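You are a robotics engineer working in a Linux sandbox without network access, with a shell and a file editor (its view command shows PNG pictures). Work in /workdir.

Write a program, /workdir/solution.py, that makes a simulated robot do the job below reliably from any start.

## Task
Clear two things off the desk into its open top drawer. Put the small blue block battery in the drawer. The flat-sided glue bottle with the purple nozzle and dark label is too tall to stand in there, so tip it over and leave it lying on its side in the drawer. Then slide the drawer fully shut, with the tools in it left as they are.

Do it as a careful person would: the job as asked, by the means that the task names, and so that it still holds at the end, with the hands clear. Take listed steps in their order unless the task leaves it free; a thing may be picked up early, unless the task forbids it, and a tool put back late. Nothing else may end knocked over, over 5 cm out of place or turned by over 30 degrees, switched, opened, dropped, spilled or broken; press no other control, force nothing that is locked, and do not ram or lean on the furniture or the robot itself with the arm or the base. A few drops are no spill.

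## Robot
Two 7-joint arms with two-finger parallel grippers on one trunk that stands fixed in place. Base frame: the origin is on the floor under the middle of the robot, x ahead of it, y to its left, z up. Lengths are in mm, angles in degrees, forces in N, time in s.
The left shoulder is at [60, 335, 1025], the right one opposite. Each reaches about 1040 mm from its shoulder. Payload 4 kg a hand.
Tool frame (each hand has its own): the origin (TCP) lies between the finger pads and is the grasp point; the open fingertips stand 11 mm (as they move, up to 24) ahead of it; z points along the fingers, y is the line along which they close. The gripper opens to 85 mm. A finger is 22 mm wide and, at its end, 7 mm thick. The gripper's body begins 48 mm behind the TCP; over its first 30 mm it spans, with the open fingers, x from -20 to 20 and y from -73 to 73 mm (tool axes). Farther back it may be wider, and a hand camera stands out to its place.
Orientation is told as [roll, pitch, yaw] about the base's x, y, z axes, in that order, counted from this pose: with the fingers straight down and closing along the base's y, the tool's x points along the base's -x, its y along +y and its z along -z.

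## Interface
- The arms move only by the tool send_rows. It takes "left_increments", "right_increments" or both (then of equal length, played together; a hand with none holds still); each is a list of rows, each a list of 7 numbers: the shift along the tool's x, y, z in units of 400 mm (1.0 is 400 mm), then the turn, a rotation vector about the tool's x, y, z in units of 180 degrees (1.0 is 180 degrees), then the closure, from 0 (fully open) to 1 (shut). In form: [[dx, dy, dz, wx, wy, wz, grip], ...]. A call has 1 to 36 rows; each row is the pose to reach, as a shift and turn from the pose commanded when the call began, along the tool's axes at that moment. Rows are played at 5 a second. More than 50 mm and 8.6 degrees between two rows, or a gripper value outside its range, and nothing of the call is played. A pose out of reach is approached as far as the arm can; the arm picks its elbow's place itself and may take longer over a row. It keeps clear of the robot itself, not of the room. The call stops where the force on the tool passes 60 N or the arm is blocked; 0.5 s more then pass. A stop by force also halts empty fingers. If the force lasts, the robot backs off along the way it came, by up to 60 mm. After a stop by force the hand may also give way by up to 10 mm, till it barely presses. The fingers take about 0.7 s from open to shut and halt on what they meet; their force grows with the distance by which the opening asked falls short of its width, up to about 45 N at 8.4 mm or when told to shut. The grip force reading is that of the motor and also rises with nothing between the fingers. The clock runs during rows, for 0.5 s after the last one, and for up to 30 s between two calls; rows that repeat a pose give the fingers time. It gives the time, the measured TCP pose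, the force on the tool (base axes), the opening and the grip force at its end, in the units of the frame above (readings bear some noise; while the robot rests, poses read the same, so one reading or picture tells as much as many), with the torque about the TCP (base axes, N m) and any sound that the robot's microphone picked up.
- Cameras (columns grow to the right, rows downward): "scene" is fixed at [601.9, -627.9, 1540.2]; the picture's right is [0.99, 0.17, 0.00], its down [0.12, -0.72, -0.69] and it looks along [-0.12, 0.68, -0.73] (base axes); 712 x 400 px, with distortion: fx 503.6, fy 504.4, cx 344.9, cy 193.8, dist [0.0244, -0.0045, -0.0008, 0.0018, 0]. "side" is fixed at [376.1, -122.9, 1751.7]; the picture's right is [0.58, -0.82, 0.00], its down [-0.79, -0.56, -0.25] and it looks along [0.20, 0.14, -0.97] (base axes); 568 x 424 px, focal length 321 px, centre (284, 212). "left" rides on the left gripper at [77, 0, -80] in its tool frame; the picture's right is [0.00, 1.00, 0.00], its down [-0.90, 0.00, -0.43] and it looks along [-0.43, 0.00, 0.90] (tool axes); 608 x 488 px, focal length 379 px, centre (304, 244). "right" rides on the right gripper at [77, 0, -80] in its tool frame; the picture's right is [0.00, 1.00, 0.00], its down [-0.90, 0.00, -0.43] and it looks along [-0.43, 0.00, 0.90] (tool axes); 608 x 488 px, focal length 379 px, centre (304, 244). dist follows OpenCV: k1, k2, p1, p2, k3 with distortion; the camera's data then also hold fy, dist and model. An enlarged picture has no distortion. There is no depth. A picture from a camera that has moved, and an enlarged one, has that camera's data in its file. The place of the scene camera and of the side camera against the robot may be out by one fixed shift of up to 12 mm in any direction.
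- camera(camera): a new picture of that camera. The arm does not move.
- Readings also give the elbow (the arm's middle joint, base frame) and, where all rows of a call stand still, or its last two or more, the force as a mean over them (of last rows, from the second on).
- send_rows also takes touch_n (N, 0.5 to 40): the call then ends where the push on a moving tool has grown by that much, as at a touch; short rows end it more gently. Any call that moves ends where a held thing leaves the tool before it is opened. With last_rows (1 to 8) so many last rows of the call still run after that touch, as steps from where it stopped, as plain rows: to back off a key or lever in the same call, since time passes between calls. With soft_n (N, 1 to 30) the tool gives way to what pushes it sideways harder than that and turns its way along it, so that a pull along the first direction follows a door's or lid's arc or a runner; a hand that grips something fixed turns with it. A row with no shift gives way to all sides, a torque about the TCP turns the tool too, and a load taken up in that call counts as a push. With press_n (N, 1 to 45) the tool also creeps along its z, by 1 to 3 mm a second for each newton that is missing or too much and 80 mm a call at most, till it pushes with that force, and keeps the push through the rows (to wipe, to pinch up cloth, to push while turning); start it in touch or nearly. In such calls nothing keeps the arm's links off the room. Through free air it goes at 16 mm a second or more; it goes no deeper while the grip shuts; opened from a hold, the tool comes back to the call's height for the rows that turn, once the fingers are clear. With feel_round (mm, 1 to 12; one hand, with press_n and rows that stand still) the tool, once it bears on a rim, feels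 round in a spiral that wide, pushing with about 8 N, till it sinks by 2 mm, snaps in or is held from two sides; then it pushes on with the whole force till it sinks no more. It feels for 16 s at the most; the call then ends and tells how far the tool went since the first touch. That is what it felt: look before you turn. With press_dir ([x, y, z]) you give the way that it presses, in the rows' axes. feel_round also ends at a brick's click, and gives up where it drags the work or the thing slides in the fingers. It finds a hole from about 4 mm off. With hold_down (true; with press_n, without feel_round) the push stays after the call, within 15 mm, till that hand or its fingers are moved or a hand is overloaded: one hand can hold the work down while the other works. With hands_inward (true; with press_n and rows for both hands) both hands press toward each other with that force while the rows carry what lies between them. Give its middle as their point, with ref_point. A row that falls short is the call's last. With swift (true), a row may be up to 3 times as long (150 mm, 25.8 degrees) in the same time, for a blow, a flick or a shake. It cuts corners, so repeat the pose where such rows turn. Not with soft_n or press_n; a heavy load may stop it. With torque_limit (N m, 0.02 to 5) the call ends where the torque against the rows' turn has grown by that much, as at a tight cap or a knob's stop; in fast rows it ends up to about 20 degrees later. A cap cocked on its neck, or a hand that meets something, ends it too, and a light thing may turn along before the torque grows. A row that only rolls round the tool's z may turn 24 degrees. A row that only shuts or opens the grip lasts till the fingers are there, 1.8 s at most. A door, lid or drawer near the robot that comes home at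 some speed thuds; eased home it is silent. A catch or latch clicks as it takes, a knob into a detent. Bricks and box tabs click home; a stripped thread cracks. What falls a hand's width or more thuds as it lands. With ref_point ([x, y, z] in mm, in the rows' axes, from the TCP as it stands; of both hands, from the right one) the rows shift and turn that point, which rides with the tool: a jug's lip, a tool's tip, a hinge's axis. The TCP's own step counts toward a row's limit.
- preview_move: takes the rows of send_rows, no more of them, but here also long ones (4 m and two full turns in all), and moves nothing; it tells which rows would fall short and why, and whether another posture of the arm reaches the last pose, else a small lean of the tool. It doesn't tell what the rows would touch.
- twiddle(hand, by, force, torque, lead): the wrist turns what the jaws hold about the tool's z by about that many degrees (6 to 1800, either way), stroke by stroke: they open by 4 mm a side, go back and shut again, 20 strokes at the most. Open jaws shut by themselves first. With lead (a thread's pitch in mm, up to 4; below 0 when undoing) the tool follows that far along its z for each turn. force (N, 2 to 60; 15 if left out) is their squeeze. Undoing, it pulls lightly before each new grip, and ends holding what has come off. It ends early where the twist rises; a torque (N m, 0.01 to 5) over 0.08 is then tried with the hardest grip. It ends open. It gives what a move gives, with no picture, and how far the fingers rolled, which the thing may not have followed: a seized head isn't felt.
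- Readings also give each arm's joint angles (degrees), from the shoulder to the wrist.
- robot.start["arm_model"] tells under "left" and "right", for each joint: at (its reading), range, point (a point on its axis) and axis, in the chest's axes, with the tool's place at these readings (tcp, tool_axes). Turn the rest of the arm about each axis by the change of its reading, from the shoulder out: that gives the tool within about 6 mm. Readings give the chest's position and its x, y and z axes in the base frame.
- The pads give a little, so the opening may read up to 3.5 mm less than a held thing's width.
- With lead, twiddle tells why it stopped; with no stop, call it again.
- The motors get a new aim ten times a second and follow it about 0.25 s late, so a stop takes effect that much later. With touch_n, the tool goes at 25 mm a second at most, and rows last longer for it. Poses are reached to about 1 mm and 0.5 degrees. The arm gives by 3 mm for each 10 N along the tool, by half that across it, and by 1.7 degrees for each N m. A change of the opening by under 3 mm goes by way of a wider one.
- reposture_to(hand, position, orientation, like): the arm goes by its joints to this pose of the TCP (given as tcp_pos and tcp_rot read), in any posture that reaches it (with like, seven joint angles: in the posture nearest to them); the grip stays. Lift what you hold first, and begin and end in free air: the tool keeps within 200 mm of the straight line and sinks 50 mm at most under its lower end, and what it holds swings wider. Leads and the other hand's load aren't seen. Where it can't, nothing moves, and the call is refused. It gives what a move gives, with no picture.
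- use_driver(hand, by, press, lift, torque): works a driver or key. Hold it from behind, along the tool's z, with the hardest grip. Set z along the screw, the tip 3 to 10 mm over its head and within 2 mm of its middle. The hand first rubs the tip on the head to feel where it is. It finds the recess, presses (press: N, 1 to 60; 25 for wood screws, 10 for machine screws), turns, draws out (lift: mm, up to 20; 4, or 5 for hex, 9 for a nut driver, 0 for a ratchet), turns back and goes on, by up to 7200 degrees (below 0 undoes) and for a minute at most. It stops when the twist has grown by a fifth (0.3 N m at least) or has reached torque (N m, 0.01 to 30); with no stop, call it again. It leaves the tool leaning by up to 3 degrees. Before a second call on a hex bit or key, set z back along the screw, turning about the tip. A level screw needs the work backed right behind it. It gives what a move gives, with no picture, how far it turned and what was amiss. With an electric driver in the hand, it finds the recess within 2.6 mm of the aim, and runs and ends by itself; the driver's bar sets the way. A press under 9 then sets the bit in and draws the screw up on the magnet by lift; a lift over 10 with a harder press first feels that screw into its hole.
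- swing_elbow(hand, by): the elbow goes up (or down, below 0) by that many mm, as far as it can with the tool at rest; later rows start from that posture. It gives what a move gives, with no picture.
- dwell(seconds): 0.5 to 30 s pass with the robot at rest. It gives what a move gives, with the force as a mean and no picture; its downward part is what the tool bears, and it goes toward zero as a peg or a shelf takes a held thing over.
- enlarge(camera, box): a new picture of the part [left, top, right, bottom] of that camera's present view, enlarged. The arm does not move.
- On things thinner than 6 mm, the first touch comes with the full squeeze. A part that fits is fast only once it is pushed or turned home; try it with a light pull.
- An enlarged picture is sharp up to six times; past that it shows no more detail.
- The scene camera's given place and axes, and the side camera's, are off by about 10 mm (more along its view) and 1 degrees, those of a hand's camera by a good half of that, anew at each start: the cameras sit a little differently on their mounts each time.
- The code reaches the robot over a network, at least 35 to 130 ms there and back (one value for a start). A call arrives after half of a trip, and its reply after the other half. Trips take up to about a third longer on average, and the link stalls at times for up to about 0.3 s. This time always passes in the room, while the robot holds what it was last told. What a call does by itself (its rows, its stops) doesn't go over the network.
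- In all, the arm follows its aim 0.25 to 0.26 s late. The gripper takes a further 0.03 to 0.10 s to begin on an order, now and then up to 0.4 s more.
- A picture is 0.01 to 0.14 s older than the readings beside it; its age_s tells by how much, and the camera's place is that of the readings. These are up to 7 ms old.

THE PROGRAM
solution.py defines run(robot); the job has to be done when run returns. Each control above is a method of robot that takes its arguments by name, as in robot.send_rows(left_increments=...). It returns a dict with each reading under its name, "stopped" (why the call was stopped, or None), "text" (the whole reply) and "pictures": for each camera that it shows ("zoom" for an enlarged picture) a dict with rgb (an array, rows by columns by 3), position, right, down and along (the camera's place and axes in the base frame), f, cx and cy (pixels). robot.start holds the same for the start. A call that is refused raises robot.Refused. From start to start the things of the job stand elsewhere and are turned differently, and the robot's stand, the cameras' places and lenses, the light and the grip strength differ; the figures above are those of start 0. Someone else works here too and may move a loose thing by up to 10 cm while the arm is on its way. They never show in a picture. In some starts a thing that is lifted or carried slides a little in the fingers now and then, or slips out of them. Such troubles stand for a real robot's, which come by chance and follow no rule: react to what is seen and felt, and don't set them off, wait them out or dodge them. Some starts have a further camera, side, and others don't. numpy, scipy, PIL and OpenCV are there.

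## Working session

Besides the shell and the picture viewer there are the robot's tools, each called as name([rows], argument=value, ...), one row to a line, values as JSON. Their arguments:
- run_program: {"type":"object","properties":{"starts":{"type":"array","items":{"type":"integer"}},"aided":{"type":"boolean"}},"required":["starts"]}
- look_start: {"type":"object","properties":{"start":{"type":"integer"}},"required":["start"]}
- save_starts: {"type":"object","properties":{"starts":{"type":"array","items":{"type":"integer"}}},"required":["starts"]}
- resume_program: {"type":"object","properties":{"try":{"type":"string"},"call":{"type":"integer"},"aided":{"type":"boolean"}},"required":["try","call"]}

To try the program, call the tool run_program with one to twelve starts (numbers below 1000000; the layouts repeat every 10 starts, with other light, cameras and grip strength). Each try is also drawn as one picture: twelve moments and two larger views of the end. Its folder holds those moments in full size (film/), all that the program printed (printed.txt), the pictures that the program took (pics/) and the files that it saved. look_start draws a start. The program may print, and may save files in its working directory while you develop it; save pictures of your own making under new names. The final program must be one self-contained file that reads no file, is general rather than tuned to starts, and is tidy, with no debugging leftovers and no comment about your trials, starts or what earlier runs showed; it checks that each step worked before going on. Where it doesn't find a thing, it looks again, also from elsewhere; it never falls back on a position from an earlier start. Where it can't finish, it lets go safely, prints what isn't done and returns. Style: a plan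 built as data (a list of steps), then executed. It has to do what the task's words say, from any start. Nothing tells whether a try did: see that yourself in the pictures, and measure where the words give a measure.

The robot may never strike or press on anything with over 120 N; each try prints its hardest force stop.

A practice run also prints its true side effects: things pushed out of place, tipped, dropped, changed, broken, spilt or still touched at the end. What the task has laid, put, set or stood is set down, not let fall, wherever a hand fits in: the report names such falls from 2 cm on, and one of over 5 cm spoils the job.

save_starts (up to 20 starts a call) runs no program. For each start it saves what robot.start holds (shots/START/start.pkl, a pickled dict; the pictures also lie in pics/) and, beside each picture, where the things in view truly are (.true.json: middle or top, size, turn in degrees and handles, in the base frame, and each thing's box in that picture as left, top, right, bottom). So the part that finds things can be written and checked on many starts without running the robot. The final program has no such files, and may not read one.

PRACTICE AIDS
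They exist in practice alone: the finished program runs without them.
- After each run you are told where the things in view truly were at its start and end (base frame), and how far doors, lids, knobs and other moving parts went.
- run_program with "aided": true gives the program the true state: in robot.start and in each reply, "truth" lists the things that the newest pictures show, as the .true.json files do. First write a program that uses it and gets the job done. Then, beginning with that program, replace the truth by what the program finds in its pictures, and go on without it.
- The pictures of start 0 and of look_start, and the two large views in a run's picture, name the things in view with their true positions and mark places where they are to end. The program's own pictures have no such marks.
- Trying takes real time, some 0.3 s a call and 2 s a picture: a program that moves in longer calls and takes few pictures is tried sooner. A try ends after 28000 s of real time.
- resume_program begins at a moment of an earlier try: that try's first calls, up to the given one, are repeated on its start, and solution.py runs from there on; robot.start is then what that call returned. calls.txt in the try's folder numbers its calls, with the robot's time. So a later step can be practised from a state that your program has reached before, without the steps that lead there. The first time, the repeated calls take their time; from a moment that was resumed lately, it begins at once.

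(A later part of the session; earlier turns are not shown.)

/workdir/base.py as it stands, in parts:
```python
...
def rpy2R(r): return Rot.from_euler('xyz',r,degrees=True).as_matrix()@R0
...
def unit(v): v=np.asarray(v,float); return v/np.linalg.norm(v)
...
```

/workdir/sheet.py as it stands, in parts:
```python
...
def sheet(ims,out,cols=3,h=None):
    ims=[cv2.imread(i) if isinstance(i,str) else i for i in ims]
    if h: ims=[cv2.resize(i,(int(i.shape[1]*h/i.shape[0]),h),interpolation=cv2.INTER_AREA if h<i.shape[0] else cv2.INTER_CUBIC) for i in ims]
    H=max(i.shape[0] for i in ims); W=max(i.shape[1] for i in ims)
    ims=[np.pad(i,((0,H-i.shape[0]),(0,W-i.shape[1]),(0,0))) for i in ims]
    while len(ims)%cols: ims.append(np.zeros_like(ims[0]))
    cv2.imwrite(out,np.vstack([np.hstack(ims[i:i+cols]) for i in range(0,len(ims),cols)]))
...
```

run_program(starts=[0])

```text
start 0: the program ran to its end; ended at 81 s after 66 calls; force stops 0; side effects: none; picture: runs/003_start0/film.png
truly, at the start (base frame, mm): block battery middle [701.0, 167.0, 774.0], turned -126.0 degrees; top desk drawer floor top [640.0, -170.0, 594.0], turned -90.0 degrees; glue bottle middle [861.0, 250.0, 837.0], turned 162.0 degrees; top desk drawer middle [643.0, -170.0, 621.0], slid to 300.0 (shut 0.0, open 380.0)
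truly, at the end (base frame, mm): block battery middle [701.0, 167.0, 774.0], turned -126.0 degrees; top desk drawer floor top [640.0, -170.0, 594.0], turned -90.0 degrees; glue bottle middle [861.0, 250.0, 837.0], turned 162.0 degrees; top desk drawer middle [643.0, -170.0, 621.0], slid to 300.0 (shut 0.0, open 380.0); insulating tape middle [510.0, -50.0, 603.0], turned -90.0 degrees; insulating tape middle [515.0, -125.0, 603.0], turned -50.0 degrees; pliers middle [597.0, -182.0, 602.0], turned -86.0 degrees
truly, parts that move: top desk drawer slides from 0 (shut) to 380 (open) mm: 300 at the start, 300 to 300 on the way, 300 at the end; tester slider slides from 0 (shut) to 14 (open) mm: -0 at the start, -0 to -0 on the way, -0 at the end; sprung jaw slides from 0 (shut) to 3 (open) mm: -0 at the start, -0 to -0 on the way, -0 at the end
ch, approached as far as the arm can: row 1 (row 1: the arm is stretched; short by 16.0 mm and 3.0 degrees)
right_tcp_pos: [349.0, -379.2, 1047.0]
right_tcp_rot: [0.0, -0.2, -11.5]
right_wrist_force: [0.0, -0.4, -0.2]
right_torque: [-0.01, -0.03, 0.02]
right_finger_gap: 85.5
right_finger_force: 0.2
right_joint angles: [-66.5, 51.4, -119.4, 106.4, 44.1, 101.0, 113.4]
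right_elbow: [173.8, -633.6, 1291.0]
left joints allow a turn about the tool's z of: [170.0, -180.0]
chest position: [-0.3, -0.1, 1024.8]
chest axes: [[1.0, 0.0, 0.0], [0.0, 1.0, 0.0], [0.0, 0.0, 1.0]]
left go [ 539.   88. 1029.] err 6.6 0.10 None [] 3.0s
t: 63.4
left_tcp_pos: [540.8, 90.4, 1034.6]
left_tcp_rot: [-30.6, 1.9, -17.9]
left_wrist_force: [0.6, -0.5, 0.0]
left_torque: [-0.02, -0.04, -0.02]
left_finger_gap: 85.0
left_finger_force: 0.1
left_joint angles: [18.9, 34.9, 17.3, 68.7, 141.1, -88.7, 18.3]
left_elbow: [288.8, 255.7, 1367.9]
right_tcp_pos: [349.0, -379.2, 1047.0]
right_tcp_rot: [0.0, -0.2, -11.5]
right_wrist_force: [0.3, -0.3, 0.0]
right_torque: [-0.01, -0.01, -0.04]
right_finger_gap: 85.5
right_finger_force: 0.1
right_joint angles: [-66.5, 51.4, -119.4, 106.4, 44.1, 101.0, 113.4]
right_elbow: [173.8, -633.6, 1291.0]
left joints allow a turn about the tool's z of: [170.0, -210.0]
chest position: [-0.3, -0.1, 1024.8]
chest axes: [[1.0, 0.0, 0.0], [0.0, 1.0, 0.0], [0.0, 0.0, 1.0]]
left go [ 604. -131.  999.] err 77.7 10.76 None [] 3.5s
t: 67.6
left_tcp_pos: [578.7, -58.4, 1007.6]
left_tcp_rot: [-15.6, 14.6, -8.4]
left_wrist_force: [0.9, -0.1, 0.2]
left_torque: [0.02, -0.01, 0.03]
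left_finger_gap: 85.0
left_finger_force: 0.1
left_joint angles: [28.0, 66.7, 15.5, 3.2, 142.9, -117.1, -29.7]
left_elbow: [402.8, 156.7, 1190.1]
left hand out of reach, approached as far as the arm can: row 5 (row 5: joint 4, 6 at its end (1 is at the shoulder); short by 41.0 mm and 6.0 degrees)
right_tcp_pos: [349.0, -379.2, 1047.0]
right_tcp_rot: [0.0, -0.2, -11.5]
right_wrist_force: [-0.1, -0.4, -0.1]
right_torque: [0.02, -0.04, -0.02]
right_finger_gap: 85.5
right_finger_force: 0.1
right_joint angles: [-66.5, 51.4, -119.4, 106.4, 44.1, 101.0, 113.4]
right_elbow: [173.8, -633.6, 1291.0]
left joints allow a turn about the tool's z of: [200.0, -140.0]
chest position: [-0.3, -0.1, 1024.8]
chest axes: [[1.0, 0.0, 0.0], [0.0, 1.0, 0.0], [0.0, 0.0, 1.0]]
left go [ 465. -130.  930.] err 2.2 0.28 None [] 3.2s
left go [457. 114. 909.] err 3.5 0.39 None [] 3.7s
left go [512. 195. 774.] err 3.9 0.25 None [] 2.3s
```

```bash
cd /workdir; grep ' go \|^[0-9]' runs/003_start0/printed.txt; cat > cam.py <<'E'
import pickle,numpy as np,cv2
from base import *
def load(n): return pickle.load(open(n+'.pkl','rb'))
def bgr(p): return np.ascontiguousarray(p['rgb'][:,:,::-1])
def Rcam(p): return np.c_[p['right'],p['down'],p['along']]
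def proj(p,X):
    c=(np.asarray(X,float)-p['position'])@Rcam(p); x=c[...,0]/c[...,2]; y=c[...,1]/c[...,2]
    if 'dist' in p:
        k1,k2,p1,p2,k3=p['dist']; r2=x*x+y*y; s=1+r2*(k1+r2*(k2+r2*k3))
        x,y=x*s+2*p1*x*y+p2*(r2+2*x*x),y*s+p1*(r2+2*y*y)+2*p2*x*y
    return np.stack([p['f']*x+p['cx'],p.get('fy',p['f'])*y+p['cy']],-1)
def ray(p,uv):
    uv=np.asarray(uv,float); d=np.stack([(uv[...,0]-p['cx'])/p['f'],(uv[...,1]-p['cy'])/p['f'],np.ones(uv.shape[:-1])],-1)@Rcam(p).T
    return d/np.linalg.norm(d,axis=-1,keepdims=True)
def onz(p,uv,z): d=ray(p,uv); return p['position']+d*((z-p['position'][2])/d[...,2:3])
E
python3 -c "
from cam import *; from sheet import sheet
sheet([bgr(load('runs/003_start0/'+n)) for n in 'g0 g1 g2 g3 g5 g7'.split()],'viz/a.png')
sheet([bgr(load('runs/003_start0/'+n)) for n in 'c0 c1 c2 c3 c3z c4z c5z e0 e1 e2 e3 e4'.split()],'viz/b.png',4,400)
"
```

```text
left go [ 480.  145. 1135.] err 7.4 7.74 None [] 3.8s
right go [ 480. -150. 1000.] err 3.7 0.00 None [] 1.2s
right go [ 480. -150. 1000.] err 1.8 11.60 None [] 2.4s
right go [ 480. -150. 1000.] err 1.7 11.60 None [] 0.8s
64.7
right go [ 480. -150. 1000.] err 1.7 11.60 None [] 0.7s
42.3
right go [ 480. -150. 1000.] err 1.7 11.60 None [] 0.7s
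20.9
right go [ 480. -150. 1000.] err 1.7 11.60 None [] 1.0s
0.1
right go [ 480. -150. 1000.] err 2.3 11.50 None [] 2.4s
right go [ 480. -150. 1000.] err 1.9 11.80 None [] 2.8s
right go [ 400. -400. 1050.] err 55.4 11.41 None [] 2.1s
left go [ 708.  250. 1032.] err 1.7 0.36 None [] 2.9s
left go [702. 174. 998.] err 1.8 0.47 None [] 1.4s
left go [760.  93. 932.] err 1.3 0.28 None [] 2.2s
left go [667. 302. 913.] err 1.9 0.30 None [] 3.9s
left go [760. 407. 945.] err 1.9 0.23 None [] 3.5s
left go [ 689.  283. 1136.] err 0.8 0.35 None [] 2.9s
left go [ 852.  265. 1102.] err 148.8 25.70 None [] 1.5s
left go [ 539.   88. 1029.] err 6.6 0.10 None [] 3.0s
left go [ 604. -131.  999.] err 77.7 10.76 None [] 3.5s
left go [ 465. -130.  930.] err 2.2 0.28 None [] 3.2s
left go [457. 114. 909.] err 3.5 0.39 None [] 3.7s
left go [512. 195. 774.] err 3.9 0.25 None [] 2.3s
```

View /workdir/viz/a.png

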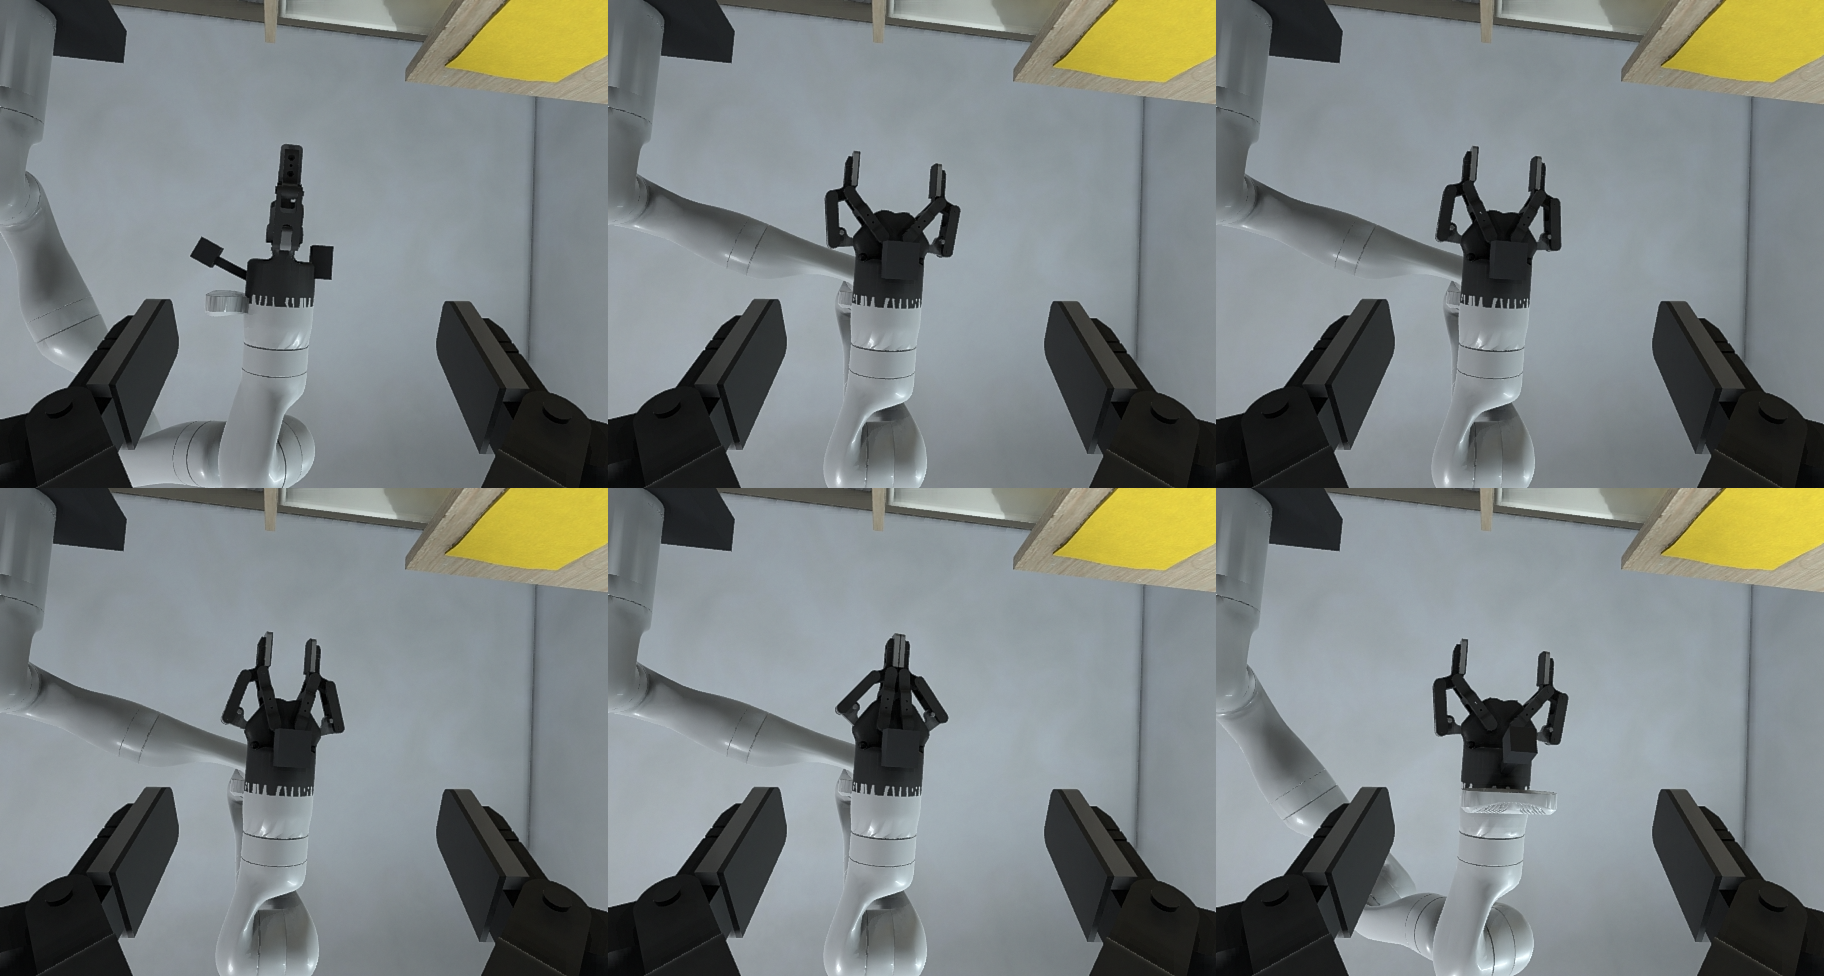

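View /workdir/viz/b.png

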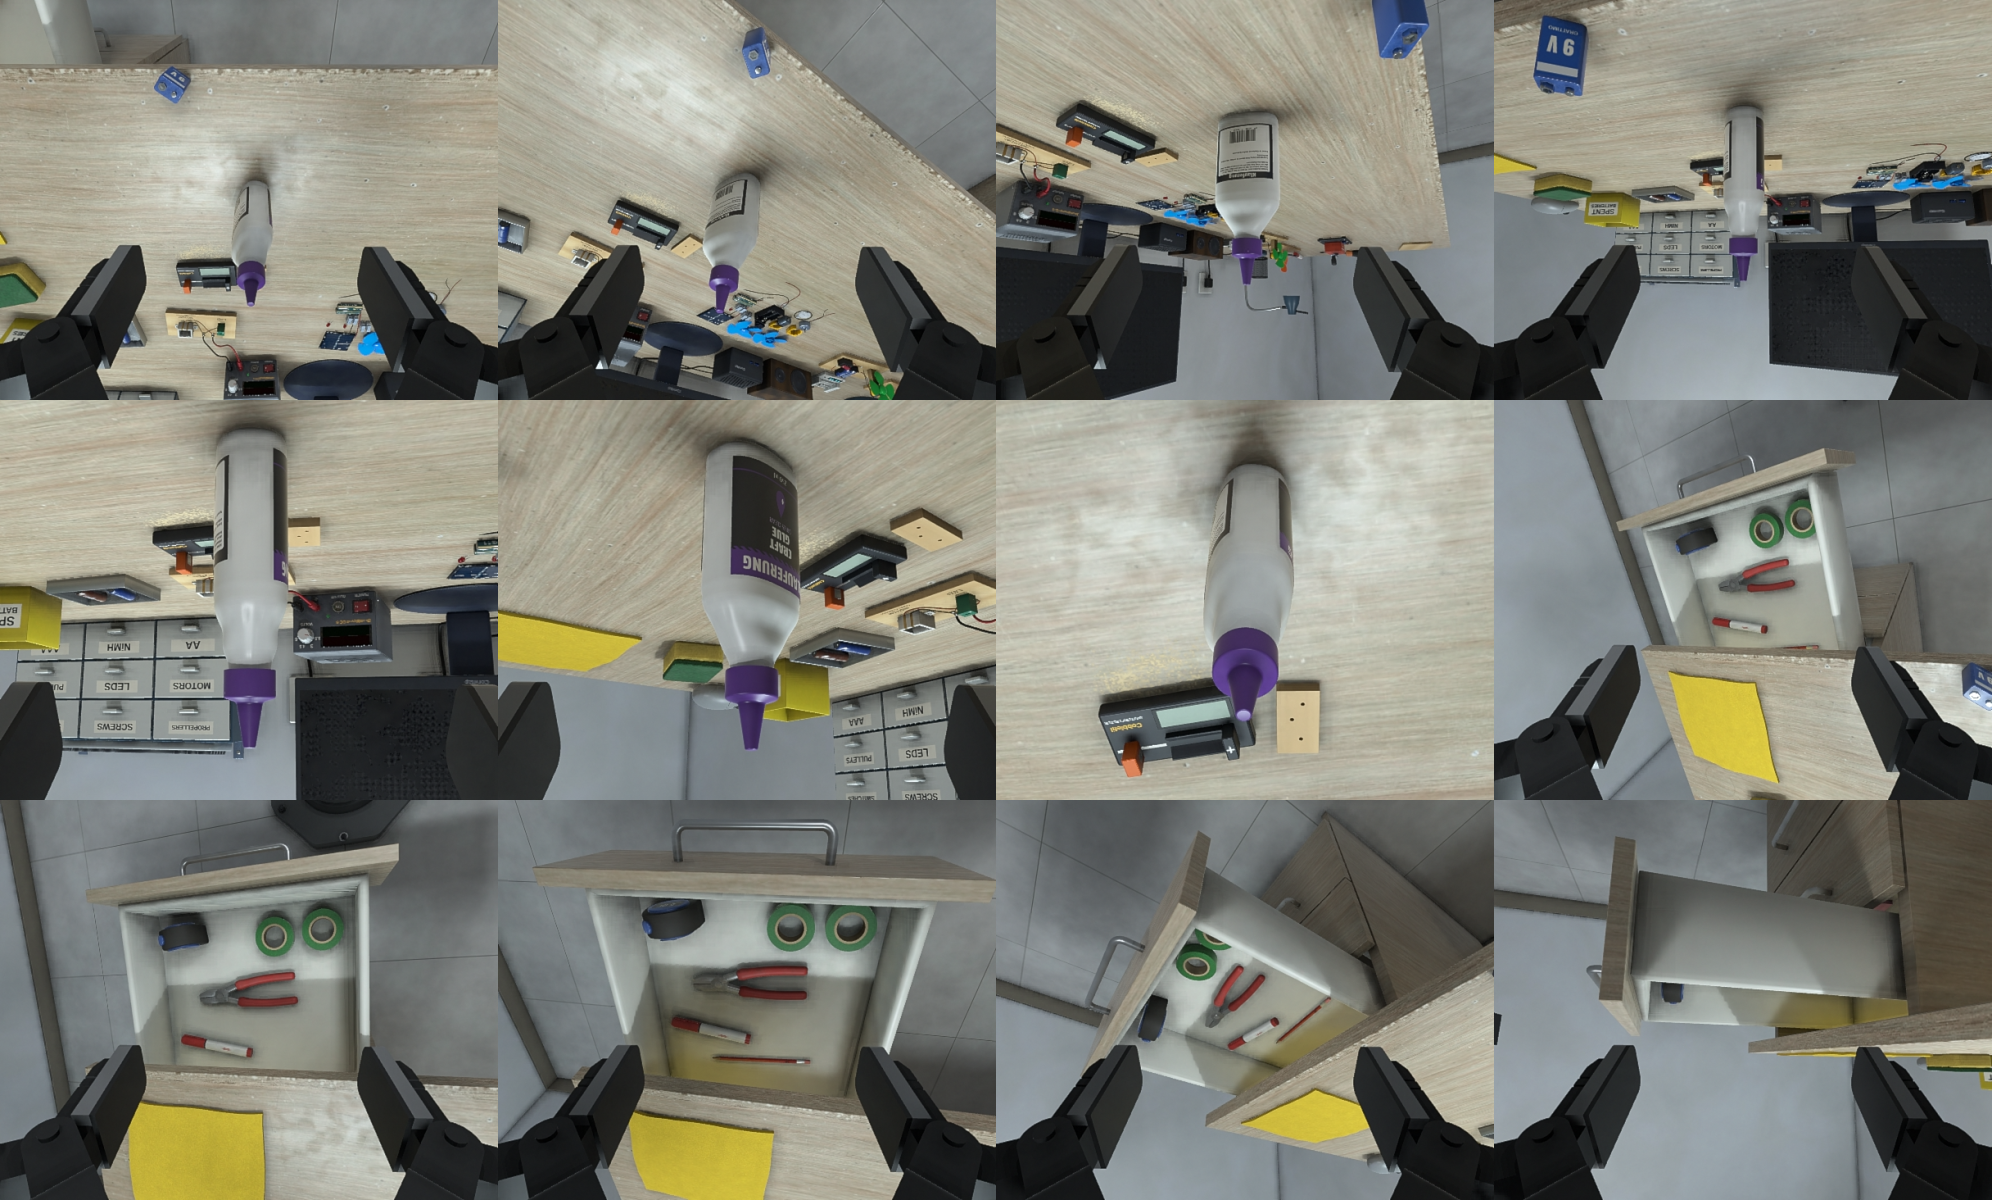

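```bash
cd /workdir; cat > sfm.py <<'E'
from cam import *
from scipy.optimize import least_squares
import itertools
def fix(p,e):
    q=dict(p); Rc=Rcam(p); q['position']=p['position']+Rc@e[:3]; Rn=Rc@Rot.from_rotvec(np.radians(e[3:])).as_matrix()
    q['right'],q['down'],q['along']=Rn.T; return q
def feats(p):
    g=cv2.cvtColor(p['rgb'],cv2.COLOR_RGB2GRAY)
    m=np.full(g.shape,255,np.uint8)
    if p['f']<400: m[290:,:190]=0; m[290:,420:]=0
    k,d=cv2.SIFT_create(3000,contrastThreshold=0.012).detectAndCompute(g,m)
    return np.array([x.pt for x in k])+0.25,d
def epi(a,b,ua,ub):
    da,db=ray(a,ua),ray(b,ub); t=unit(b['position']-a['position'])
    na=np.cross(t,da); nb=np.cross(t,db); v=(na*db).sum(1)
    return v/np.sqrt((na**2).sum(1)+(nb**2).sum(1))*380
def calib(P,verbose=True):
    F=[feats(p) for p in P]; M=[]
    for i,j in itertools.combinations(range(len(P)),2):
        if np.linalg.norm(P[i]['position']-P[j]['position'])<20: continue
        m=cv2.BFMatcher().knnMatch(F[i][1],F[j][1],k=2); m=[a for a,b in m if a.distance<0.75*b.distance]
        if len(m)<8: continue
        ua=F[i][0][[a.queryIdx for a in m]]; ub=F[j][0][[a.trainIdx for a in m]]
        ok=np.abs(epi(P[i],P[j],ua,ub))<8
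        if ok.sum()>=6: M.append((i,j,ua[ok],ub[ok]))
    def res(e):
        Q=[fix(p,e) for p in P]; return np.concatenate([epi(Q[i],Q[j],a,b) for i,j,a,b in M]+[e/[20,20,20,2,2,2]])
    r=least_squares(res,np.zeros(6),loss='cauchy',f_scale=2); r=least_squares(res,r.x,loss='cauchy',f_scale=0.5)
    if verbose: print([(i,j,len(a)) for i,j,a,b in M]); print(np.round(r.x,2),'med',np.median(np.abs(r.fun)),'before',np.median(np.abs(res(np.zeros(6)))),'sd',np.round(np.sqrt(np.diag(np.linalg.inv(r.jac.T@r.jac)))*0.4,2))
    return r.x
if __name__=='__main__':
    P=[load('runs/003_start0/'+n) for n in 'c0 c1 c2 c3 c3z c4 c4z c5 c5z e0 e1 e2 e3 e4'.split()]
    np.save('e_left0.npy',calib(P))
    P=[load('runs/002_start0/'+n) for n in 'd0 d1 d2 d3'.split()]+[pickle.load(open('shots/0/start.pkl','rb'))['pictures']['right']]
    calib(P)
E
python3 sfm.py
```

```text
[(0, 1, 233), (0, 2, 12), (0, 3, 24), (0, 5, 37), (0, 7, 407), (0, 8, 53), (0, 9, 35), (1, 2, 72), (1, 3, 41), (1, 4, 9), (1, 5, 72), (1, 7, 127), (1, 8, 16), (1, 10, 6), (2, 3, 10), (2, 4, 16), (2, 5, 116), (2, 6, 66), (2, 7, 13), (2, 8, 35), (3, 5, 18), (3, 6, 8), (3, 7, 14), (3, 13, 8), (4, 5, 28), (4, 6, 22), (4, 7, 9), (4, 8, 7), (5, 7, 29), (5, 9, 8), (5, 12, 6), (6, 7, 7), (6, 8, 16), (6, 9, 6), (7, 9, 48), (7, 12, 8), (9, 10, 47), (9, 11, 12), (9, 12, 34), (10, 11, 38), (10, 12, 21), (11, 12, 17), (12, 13, 10)]
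[ 0.5   4.43 -7.29 -0.14 -0.67 -0.33] med 0.10735097219912432 before 0.9258784048001516 sd [0.13 0.2  0.18 0.02 0.02 0.01]
[(0, 1, 14), (0, 2, 10), (0, 3, 55), (0, 4, 61), (1, 2, 15), (1, 3, 6), (1, 4, 16), (2, 3, 9), (2, 4, 21), (3, 4, 24)]
[ 1.15  1.53 -2.02  0.53  0.37  0.2 ] med 0.6067080917300589 before 1.0610018994405899 sd [1.01 1.47 1.9  0.08 0.05 0.07]
```

```bash
cd /workdir; cat > ortho.py <<'E'
from sfm import *
def ortho(p,o,a,b,ar,br,s=3,grid=20,gam=1.0):
    A=np.arange(ar[0],ar[1],1/s)+0.5/s; B=np.arange(br[1],br[0],-1/s)-0.5/s
    X=np.asarray(o,float)+A[None,:,None]*np.asarray(a,float)+B[:,None,None]*np.asarray(b,float)
    uv=(proj(p,X)-0.5).astype(np.float32); im=cv2.remap(bgr(p),uv[...,0],uv[...,1],cv2.INTER_CUBIC)
    im=(255*(im/255.)**gam).astype(np.uint8); ov=im.copy()
    for x in range(int(np.ceil(ar[0]/grid))*grid,int(ar[1]),grid):
        c=int((x-ar[0])*s); cv2.line(ov,(c,0),(c,im.shape[0]),(0,255,255),1)
    for y in range(int(np.ceil(br[0]/grid))*grid,int(br[1]),grid):
        c=int((br[1]-y)*s); cv2.line(ov,(0,c),(im.shape[1],c),(0,255,255),1)
    im=cv2.addWeighted(im,0.7,ov,0.3,0)
    for x in range(int(np.ceil(ar[0]/grid))*grid,int(ar[1]),grid): cv2.putText(im,str(x),(int((x-ar[0])*s)-10,12),0,0.38,(0,0,255),1)
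    for y in range(int(np.ceil(br[0]/grid))*grid,int(br[1]),grid): cv2.putText(im,str(y),(0,int((br[1]-y)*s)+4),0,0.38,(0,0,255),1)
    return im
e0=np.load('e_left0.npy')
def L(n): return fix(load('runs/003_start0/'+n),e0)
E
python3 -c "
from ortho import *; from sheet import sheet
ims=[]
for n,ax in [('g0',0),('g1',1),('g5',1),('g7',1)]:
    p=L(n); st=p['state']; o=np.array(st['right_tcp_pos']); R=rpy2R(st['right_tcp_rot'])
    ims.append(ortho(p,o,R[:,ax],R[:,2],(-120,120),(-340,40),2,20,0.6))
sheet(ims,'viz/a.png',4)
ims=[]
p=L('c3z'); a=np.radians(162); u=np.array([np.cos(a),np.sin(a),0]); v=np.array([-u[1],u[0],0])
ims.append(ortho(p,[861,250,750],v,[0,0,1],(-50,50),(-10,190),4,10))
ims.append(ortho(L('c2'),[861,250,750],u,[0,0,1],(-50,50),(-10,190),4,10))
ims.append(ortho(L('c4z'),[861,250,750],u,[0,0,1],(-50,50),(-10,190),4,10))
sheet(ims,'viz/b.png',3)
"
```

```text
(no output)
```

View /workdir/viz/a.png

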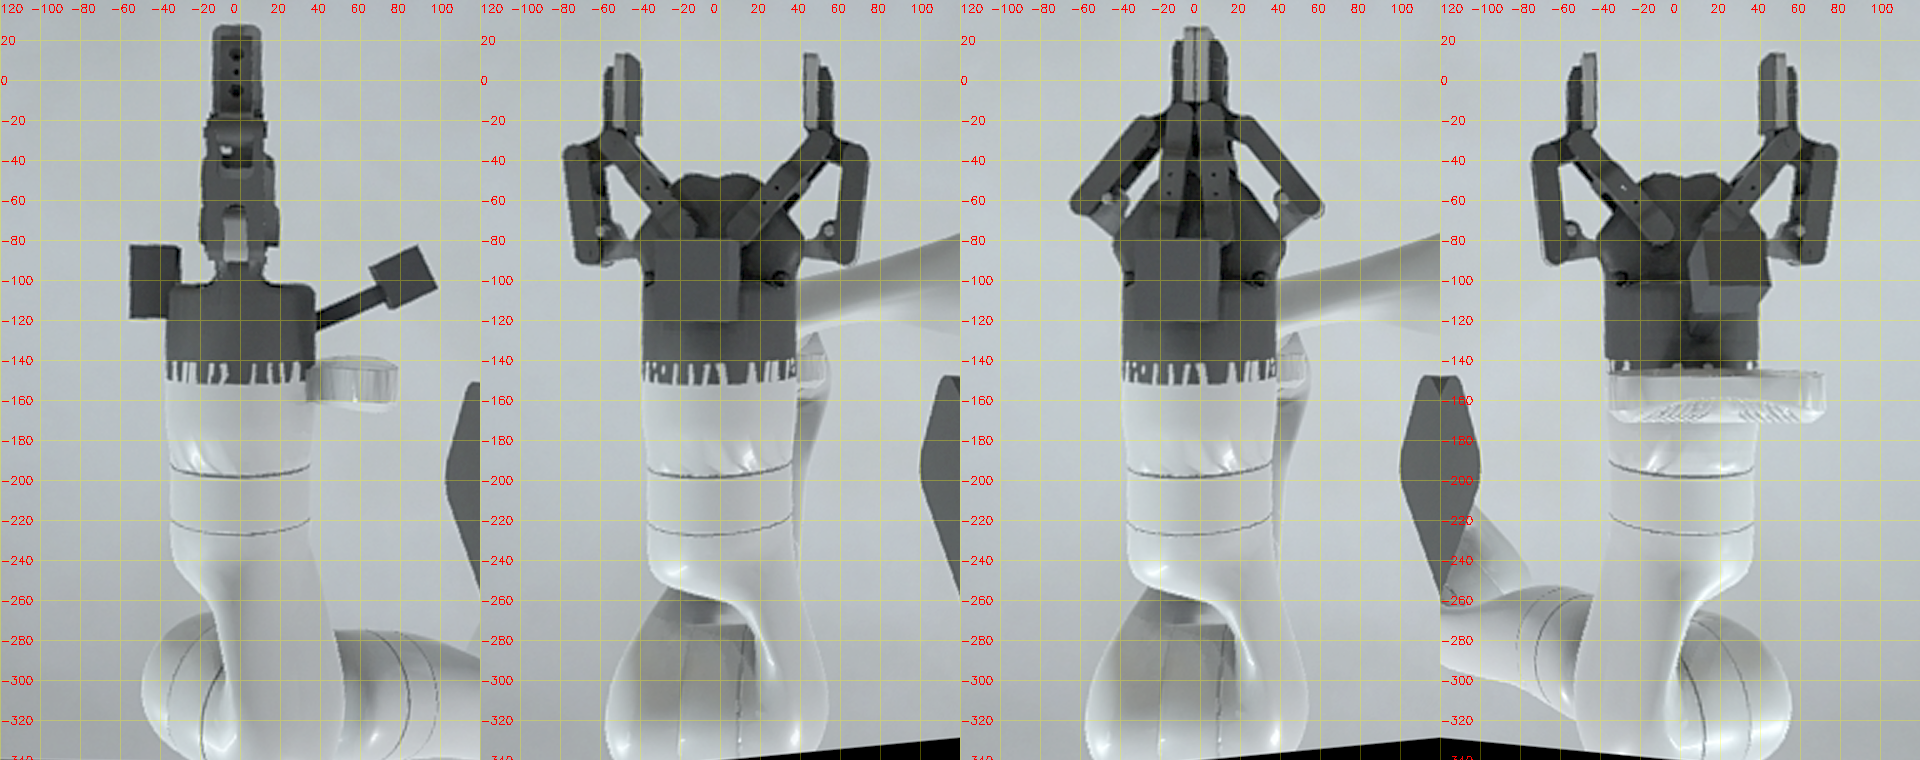

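View /workdir/viz/b.png

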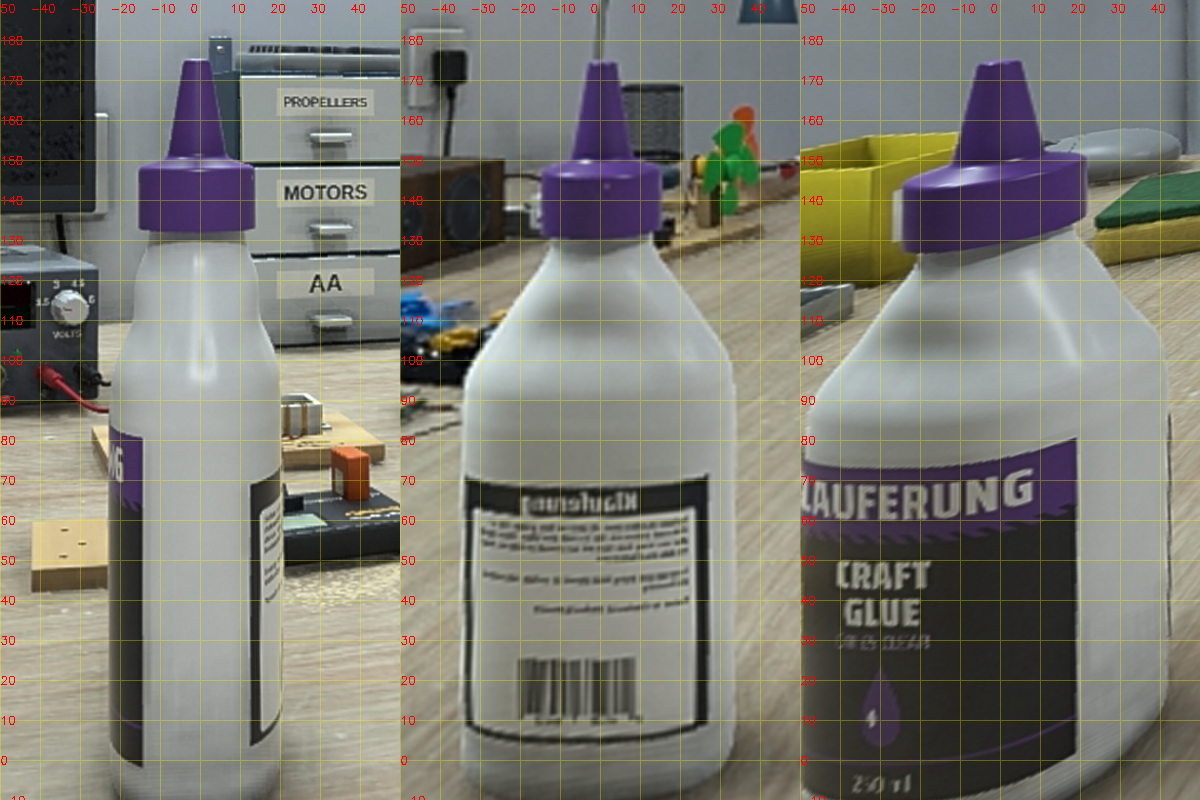

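```bash
cd /workdir; cat > geo.py <<'E'
from ortho import *; from sheet import sheet
O=np.array([640,-170,0.])
ims=[ortho(L('e4'),O+[0,172,0],[1,0,0],[0,0,1],(-280,180),(520,780),2,20,0.7),
ortho(L('e4'),O+[0,205,0],[1,0,0],[0,0,1],(-280,180),(520,780),2,20,0.7),
ortho(L('e2'),O+[0,0,594],[0,-1,0],[1,0,0],(-230,230),(-200,260),2,20,0.8),
ortho(L('e1'),O+[0,0,750],[0,-1,0],[1,0,0],(-290,170),(-260,200),2,20,0.8)]
im=np.hstack([np.vstack(ims[:2]),np.pad(ims[2],((0,120),(0,0),(0,0)))]); cv2.imwrite('viz/a.png',im)
E
python3 geo.py
```

```text
(no output)
```

View /workdir/viz/a.png

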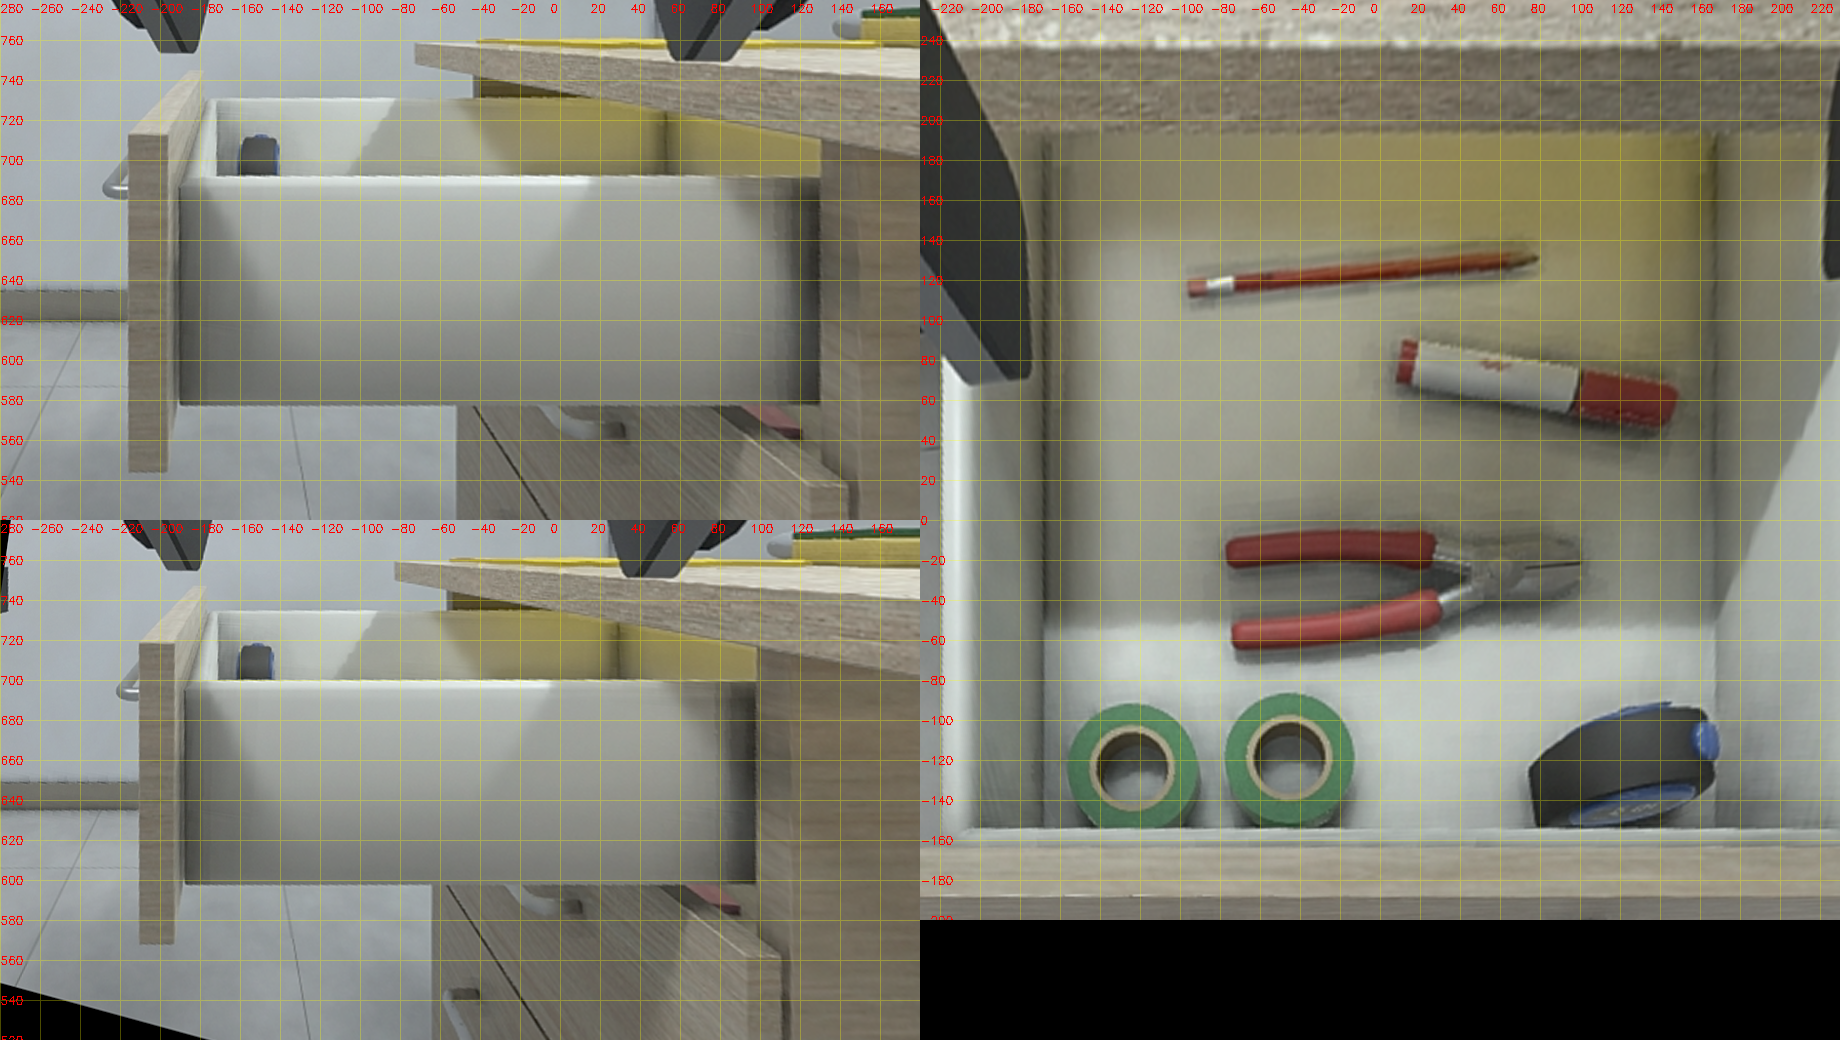

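```bash
cd /workdir; cat > geo.py <<'E'
from ortho import *; from sheet import sheet
from scipy.ndimage import map_coordinates, gaussian_filter
O=np.array([640,-170,0.])
par=dict(pf=-210,pb=-192,pw=208,pt=719,pu=570,ow=180,iw=168,rim=694,bot=584,fi=-178,de=42,dt=750,du=722,dy=-255,fl=594,hx=-245,hz=660,hw=85)
def model(v):
    boxes=[([v['pf'],-v['pw'],v['pu']],[v['pb'],v['pw'],v['pt']]),([v['pb'],v['iw'],v['bot']],[250,v['ow'],v['rim']]),([v['pb'],-v['ow'],v['bot']],[250,-v['iw'],v['rim']]),
      ([v['pb'],-v['iw'],v['bot']],[v['fi'],v['iw'],v['rim']]),([v['de'],v['dy'],v['du']],[800,1300,v['dt']]),([v['pb'],-v['iw'],v['bot']],[250,v['iw'],v['fl']])]
    E=[]
    for x in(v['pf'],v['pb']):
        E.append(([x,-v['pw'],v['pt']],[x,v['pw'],v['pt']]))
        for s in(-1,1): E.append(([x,s*v['pw'],v['pu']],[x,s*v['pw'],v['pt']]))
    E.append(([v['pf'],-v['pw'],v['pu']],[v['pf'],v['pw'],v['pu']]))
    for s in(-1,1):
        E.append(([v['pf'],s*v['pw'],v['pt']],[v['pb'],s*v['pw'],v['pt']]))
        for w in('ow','iw'): E.append(([-170,s*v[w],v['rim']],[100,s*v[w],v['rim']]))
        E.append(([-170,s*v['iw'],v['fl']],[150,s*v['iw'],v['fl']])); E.append(([-170,s*v['ow'],v['bot']],[100,s*v['ow'],v['bot']]))
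    E.append(([v['fi'],-160,v['rim']],[v['fi'],160,v['rim']])); E.append(([v['fi'],-160,v['fl']],[v['fi'],160,v['fl']]))
    for z in('dt','du'): E.append(([v['de'],v['dy'],v[z]],[v['de'],500,v[z]]))
    E.append(([v['de'],v['dy'],v['dt']],[400,v['dy'],v['dt']]))
    t=np.linspace(0.04,0.96,25)[:,None]
    return np.array(boxes,float)+O,np.concatenate([np.array(a)*(1-t)+np.array(b)*t for a,b in E])+O,np.concatenate([np.tile(unit(np.subtract(b,a)),(25,1)) for a,b in E])
def visible(eye,X,boxes):
    d=X-eye; ok=np.ones(len(X),bool)
    for lo,hi in boxes:
        a=(lo+0.3-eye)/d; b=(hi-0.3-eye)/d; t0=np.minimum(a,b).max(1); t1=np.maximum(a,b).min(1); ok&=~((t0<t1)&(t0<1)&(t1>0))
    return ok
P=[L(n) for n in 'e0 e1 e2 e3 e4'.split()]
keys=[k for k in par if k not in('hx','hz','hw','fl')]; x=np.array([par[k] for k in keys],float); x0=x.copy()
mk=lambda x:{**par,**dict(zip(keys,x))}
for reach in(6,5,4,3,2,2):
    B,X,T=model(mk(x)); obs=[]
    for p in P:
        uv=proj(p,X); t=proj(p,X+T)-uv; n=np.c_[-t[:,1],t[:,0]]; n/=np.linalg.norm(n,axis=1)[:,None]
        ok=visible(p['position'],X,B)&(uv[:,0]>8)&(uv[:,0]<600)&(uv[:,1]>8)&(uv[:,1]<480)&~((uv[:,1]>290)&(np.abs(uv[:,0]-304)>115))&((X-p['position'])@p['along']>0)
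        s=np.arange(-reach-1,reach+1.01,0.25); q=uv[:,None]+s[None,:,None]*n[:,None]-0.5
        im=gaussian_filter(np.log(p['rgb']+10.),(0.8,0.8,0)); c=np.stack([map_coordinates(im[...,k],[q[...,1],q[...,0]],order=1) for k in range(3)],-1)
        g=np.linalg.norm(c[:,8:]-c[:,:-8],axis=-1); k=g.argmax(1); ok&=(g.max(1)>0.08)&(k>0)&(k<g.shape[1]-1)
        obs.append((ok,(uv+s[4:-4][k][:,None]*n)[ok],n[ok]))
    def res(x):
        X=model(mk(x))[1]; return np.concatenate([((proj(p,X[ok])-u)*n).sum(1) for p,(ok,u,n) in zip(P,obs)]+[(x-x0)/30])
    r=least_squares(res,x,loss='cauchy',f_scale=0.7); x=r.x
print({k:round(v,1) for k,v in zip(keys,x.tolist())},np.median(np.abs(r.fun)))
ims=[]; B,X,T=model(mk(x))
for p in P:
    im=bgr(p).copy()
    for u in proj(p,X[visible(p['position'],X,B)&((X-p['position'])@p['along']>0)]): cv2.circle(im,(int(u[0]),int(u[1])),0,(0,0,255),-1)
    ims.append(im)
sheet(ims[1:],'viz/a.png',2,600)
E
python3 geo.py
```

```text
{'pf': -209.9, 'pb': -192.7, 'pw': 208.3, 'pt': 719.0, 'pu': 567.0, 'ow': 179.8, 'iw': 168.9, 'rim': 689.4, 'bot': 581.8, 'fi': -178.3, 'de': 50.1, 'dt': 749.5, 'du': 725.5, 'dy': -230.4} 0.262345598828544
```

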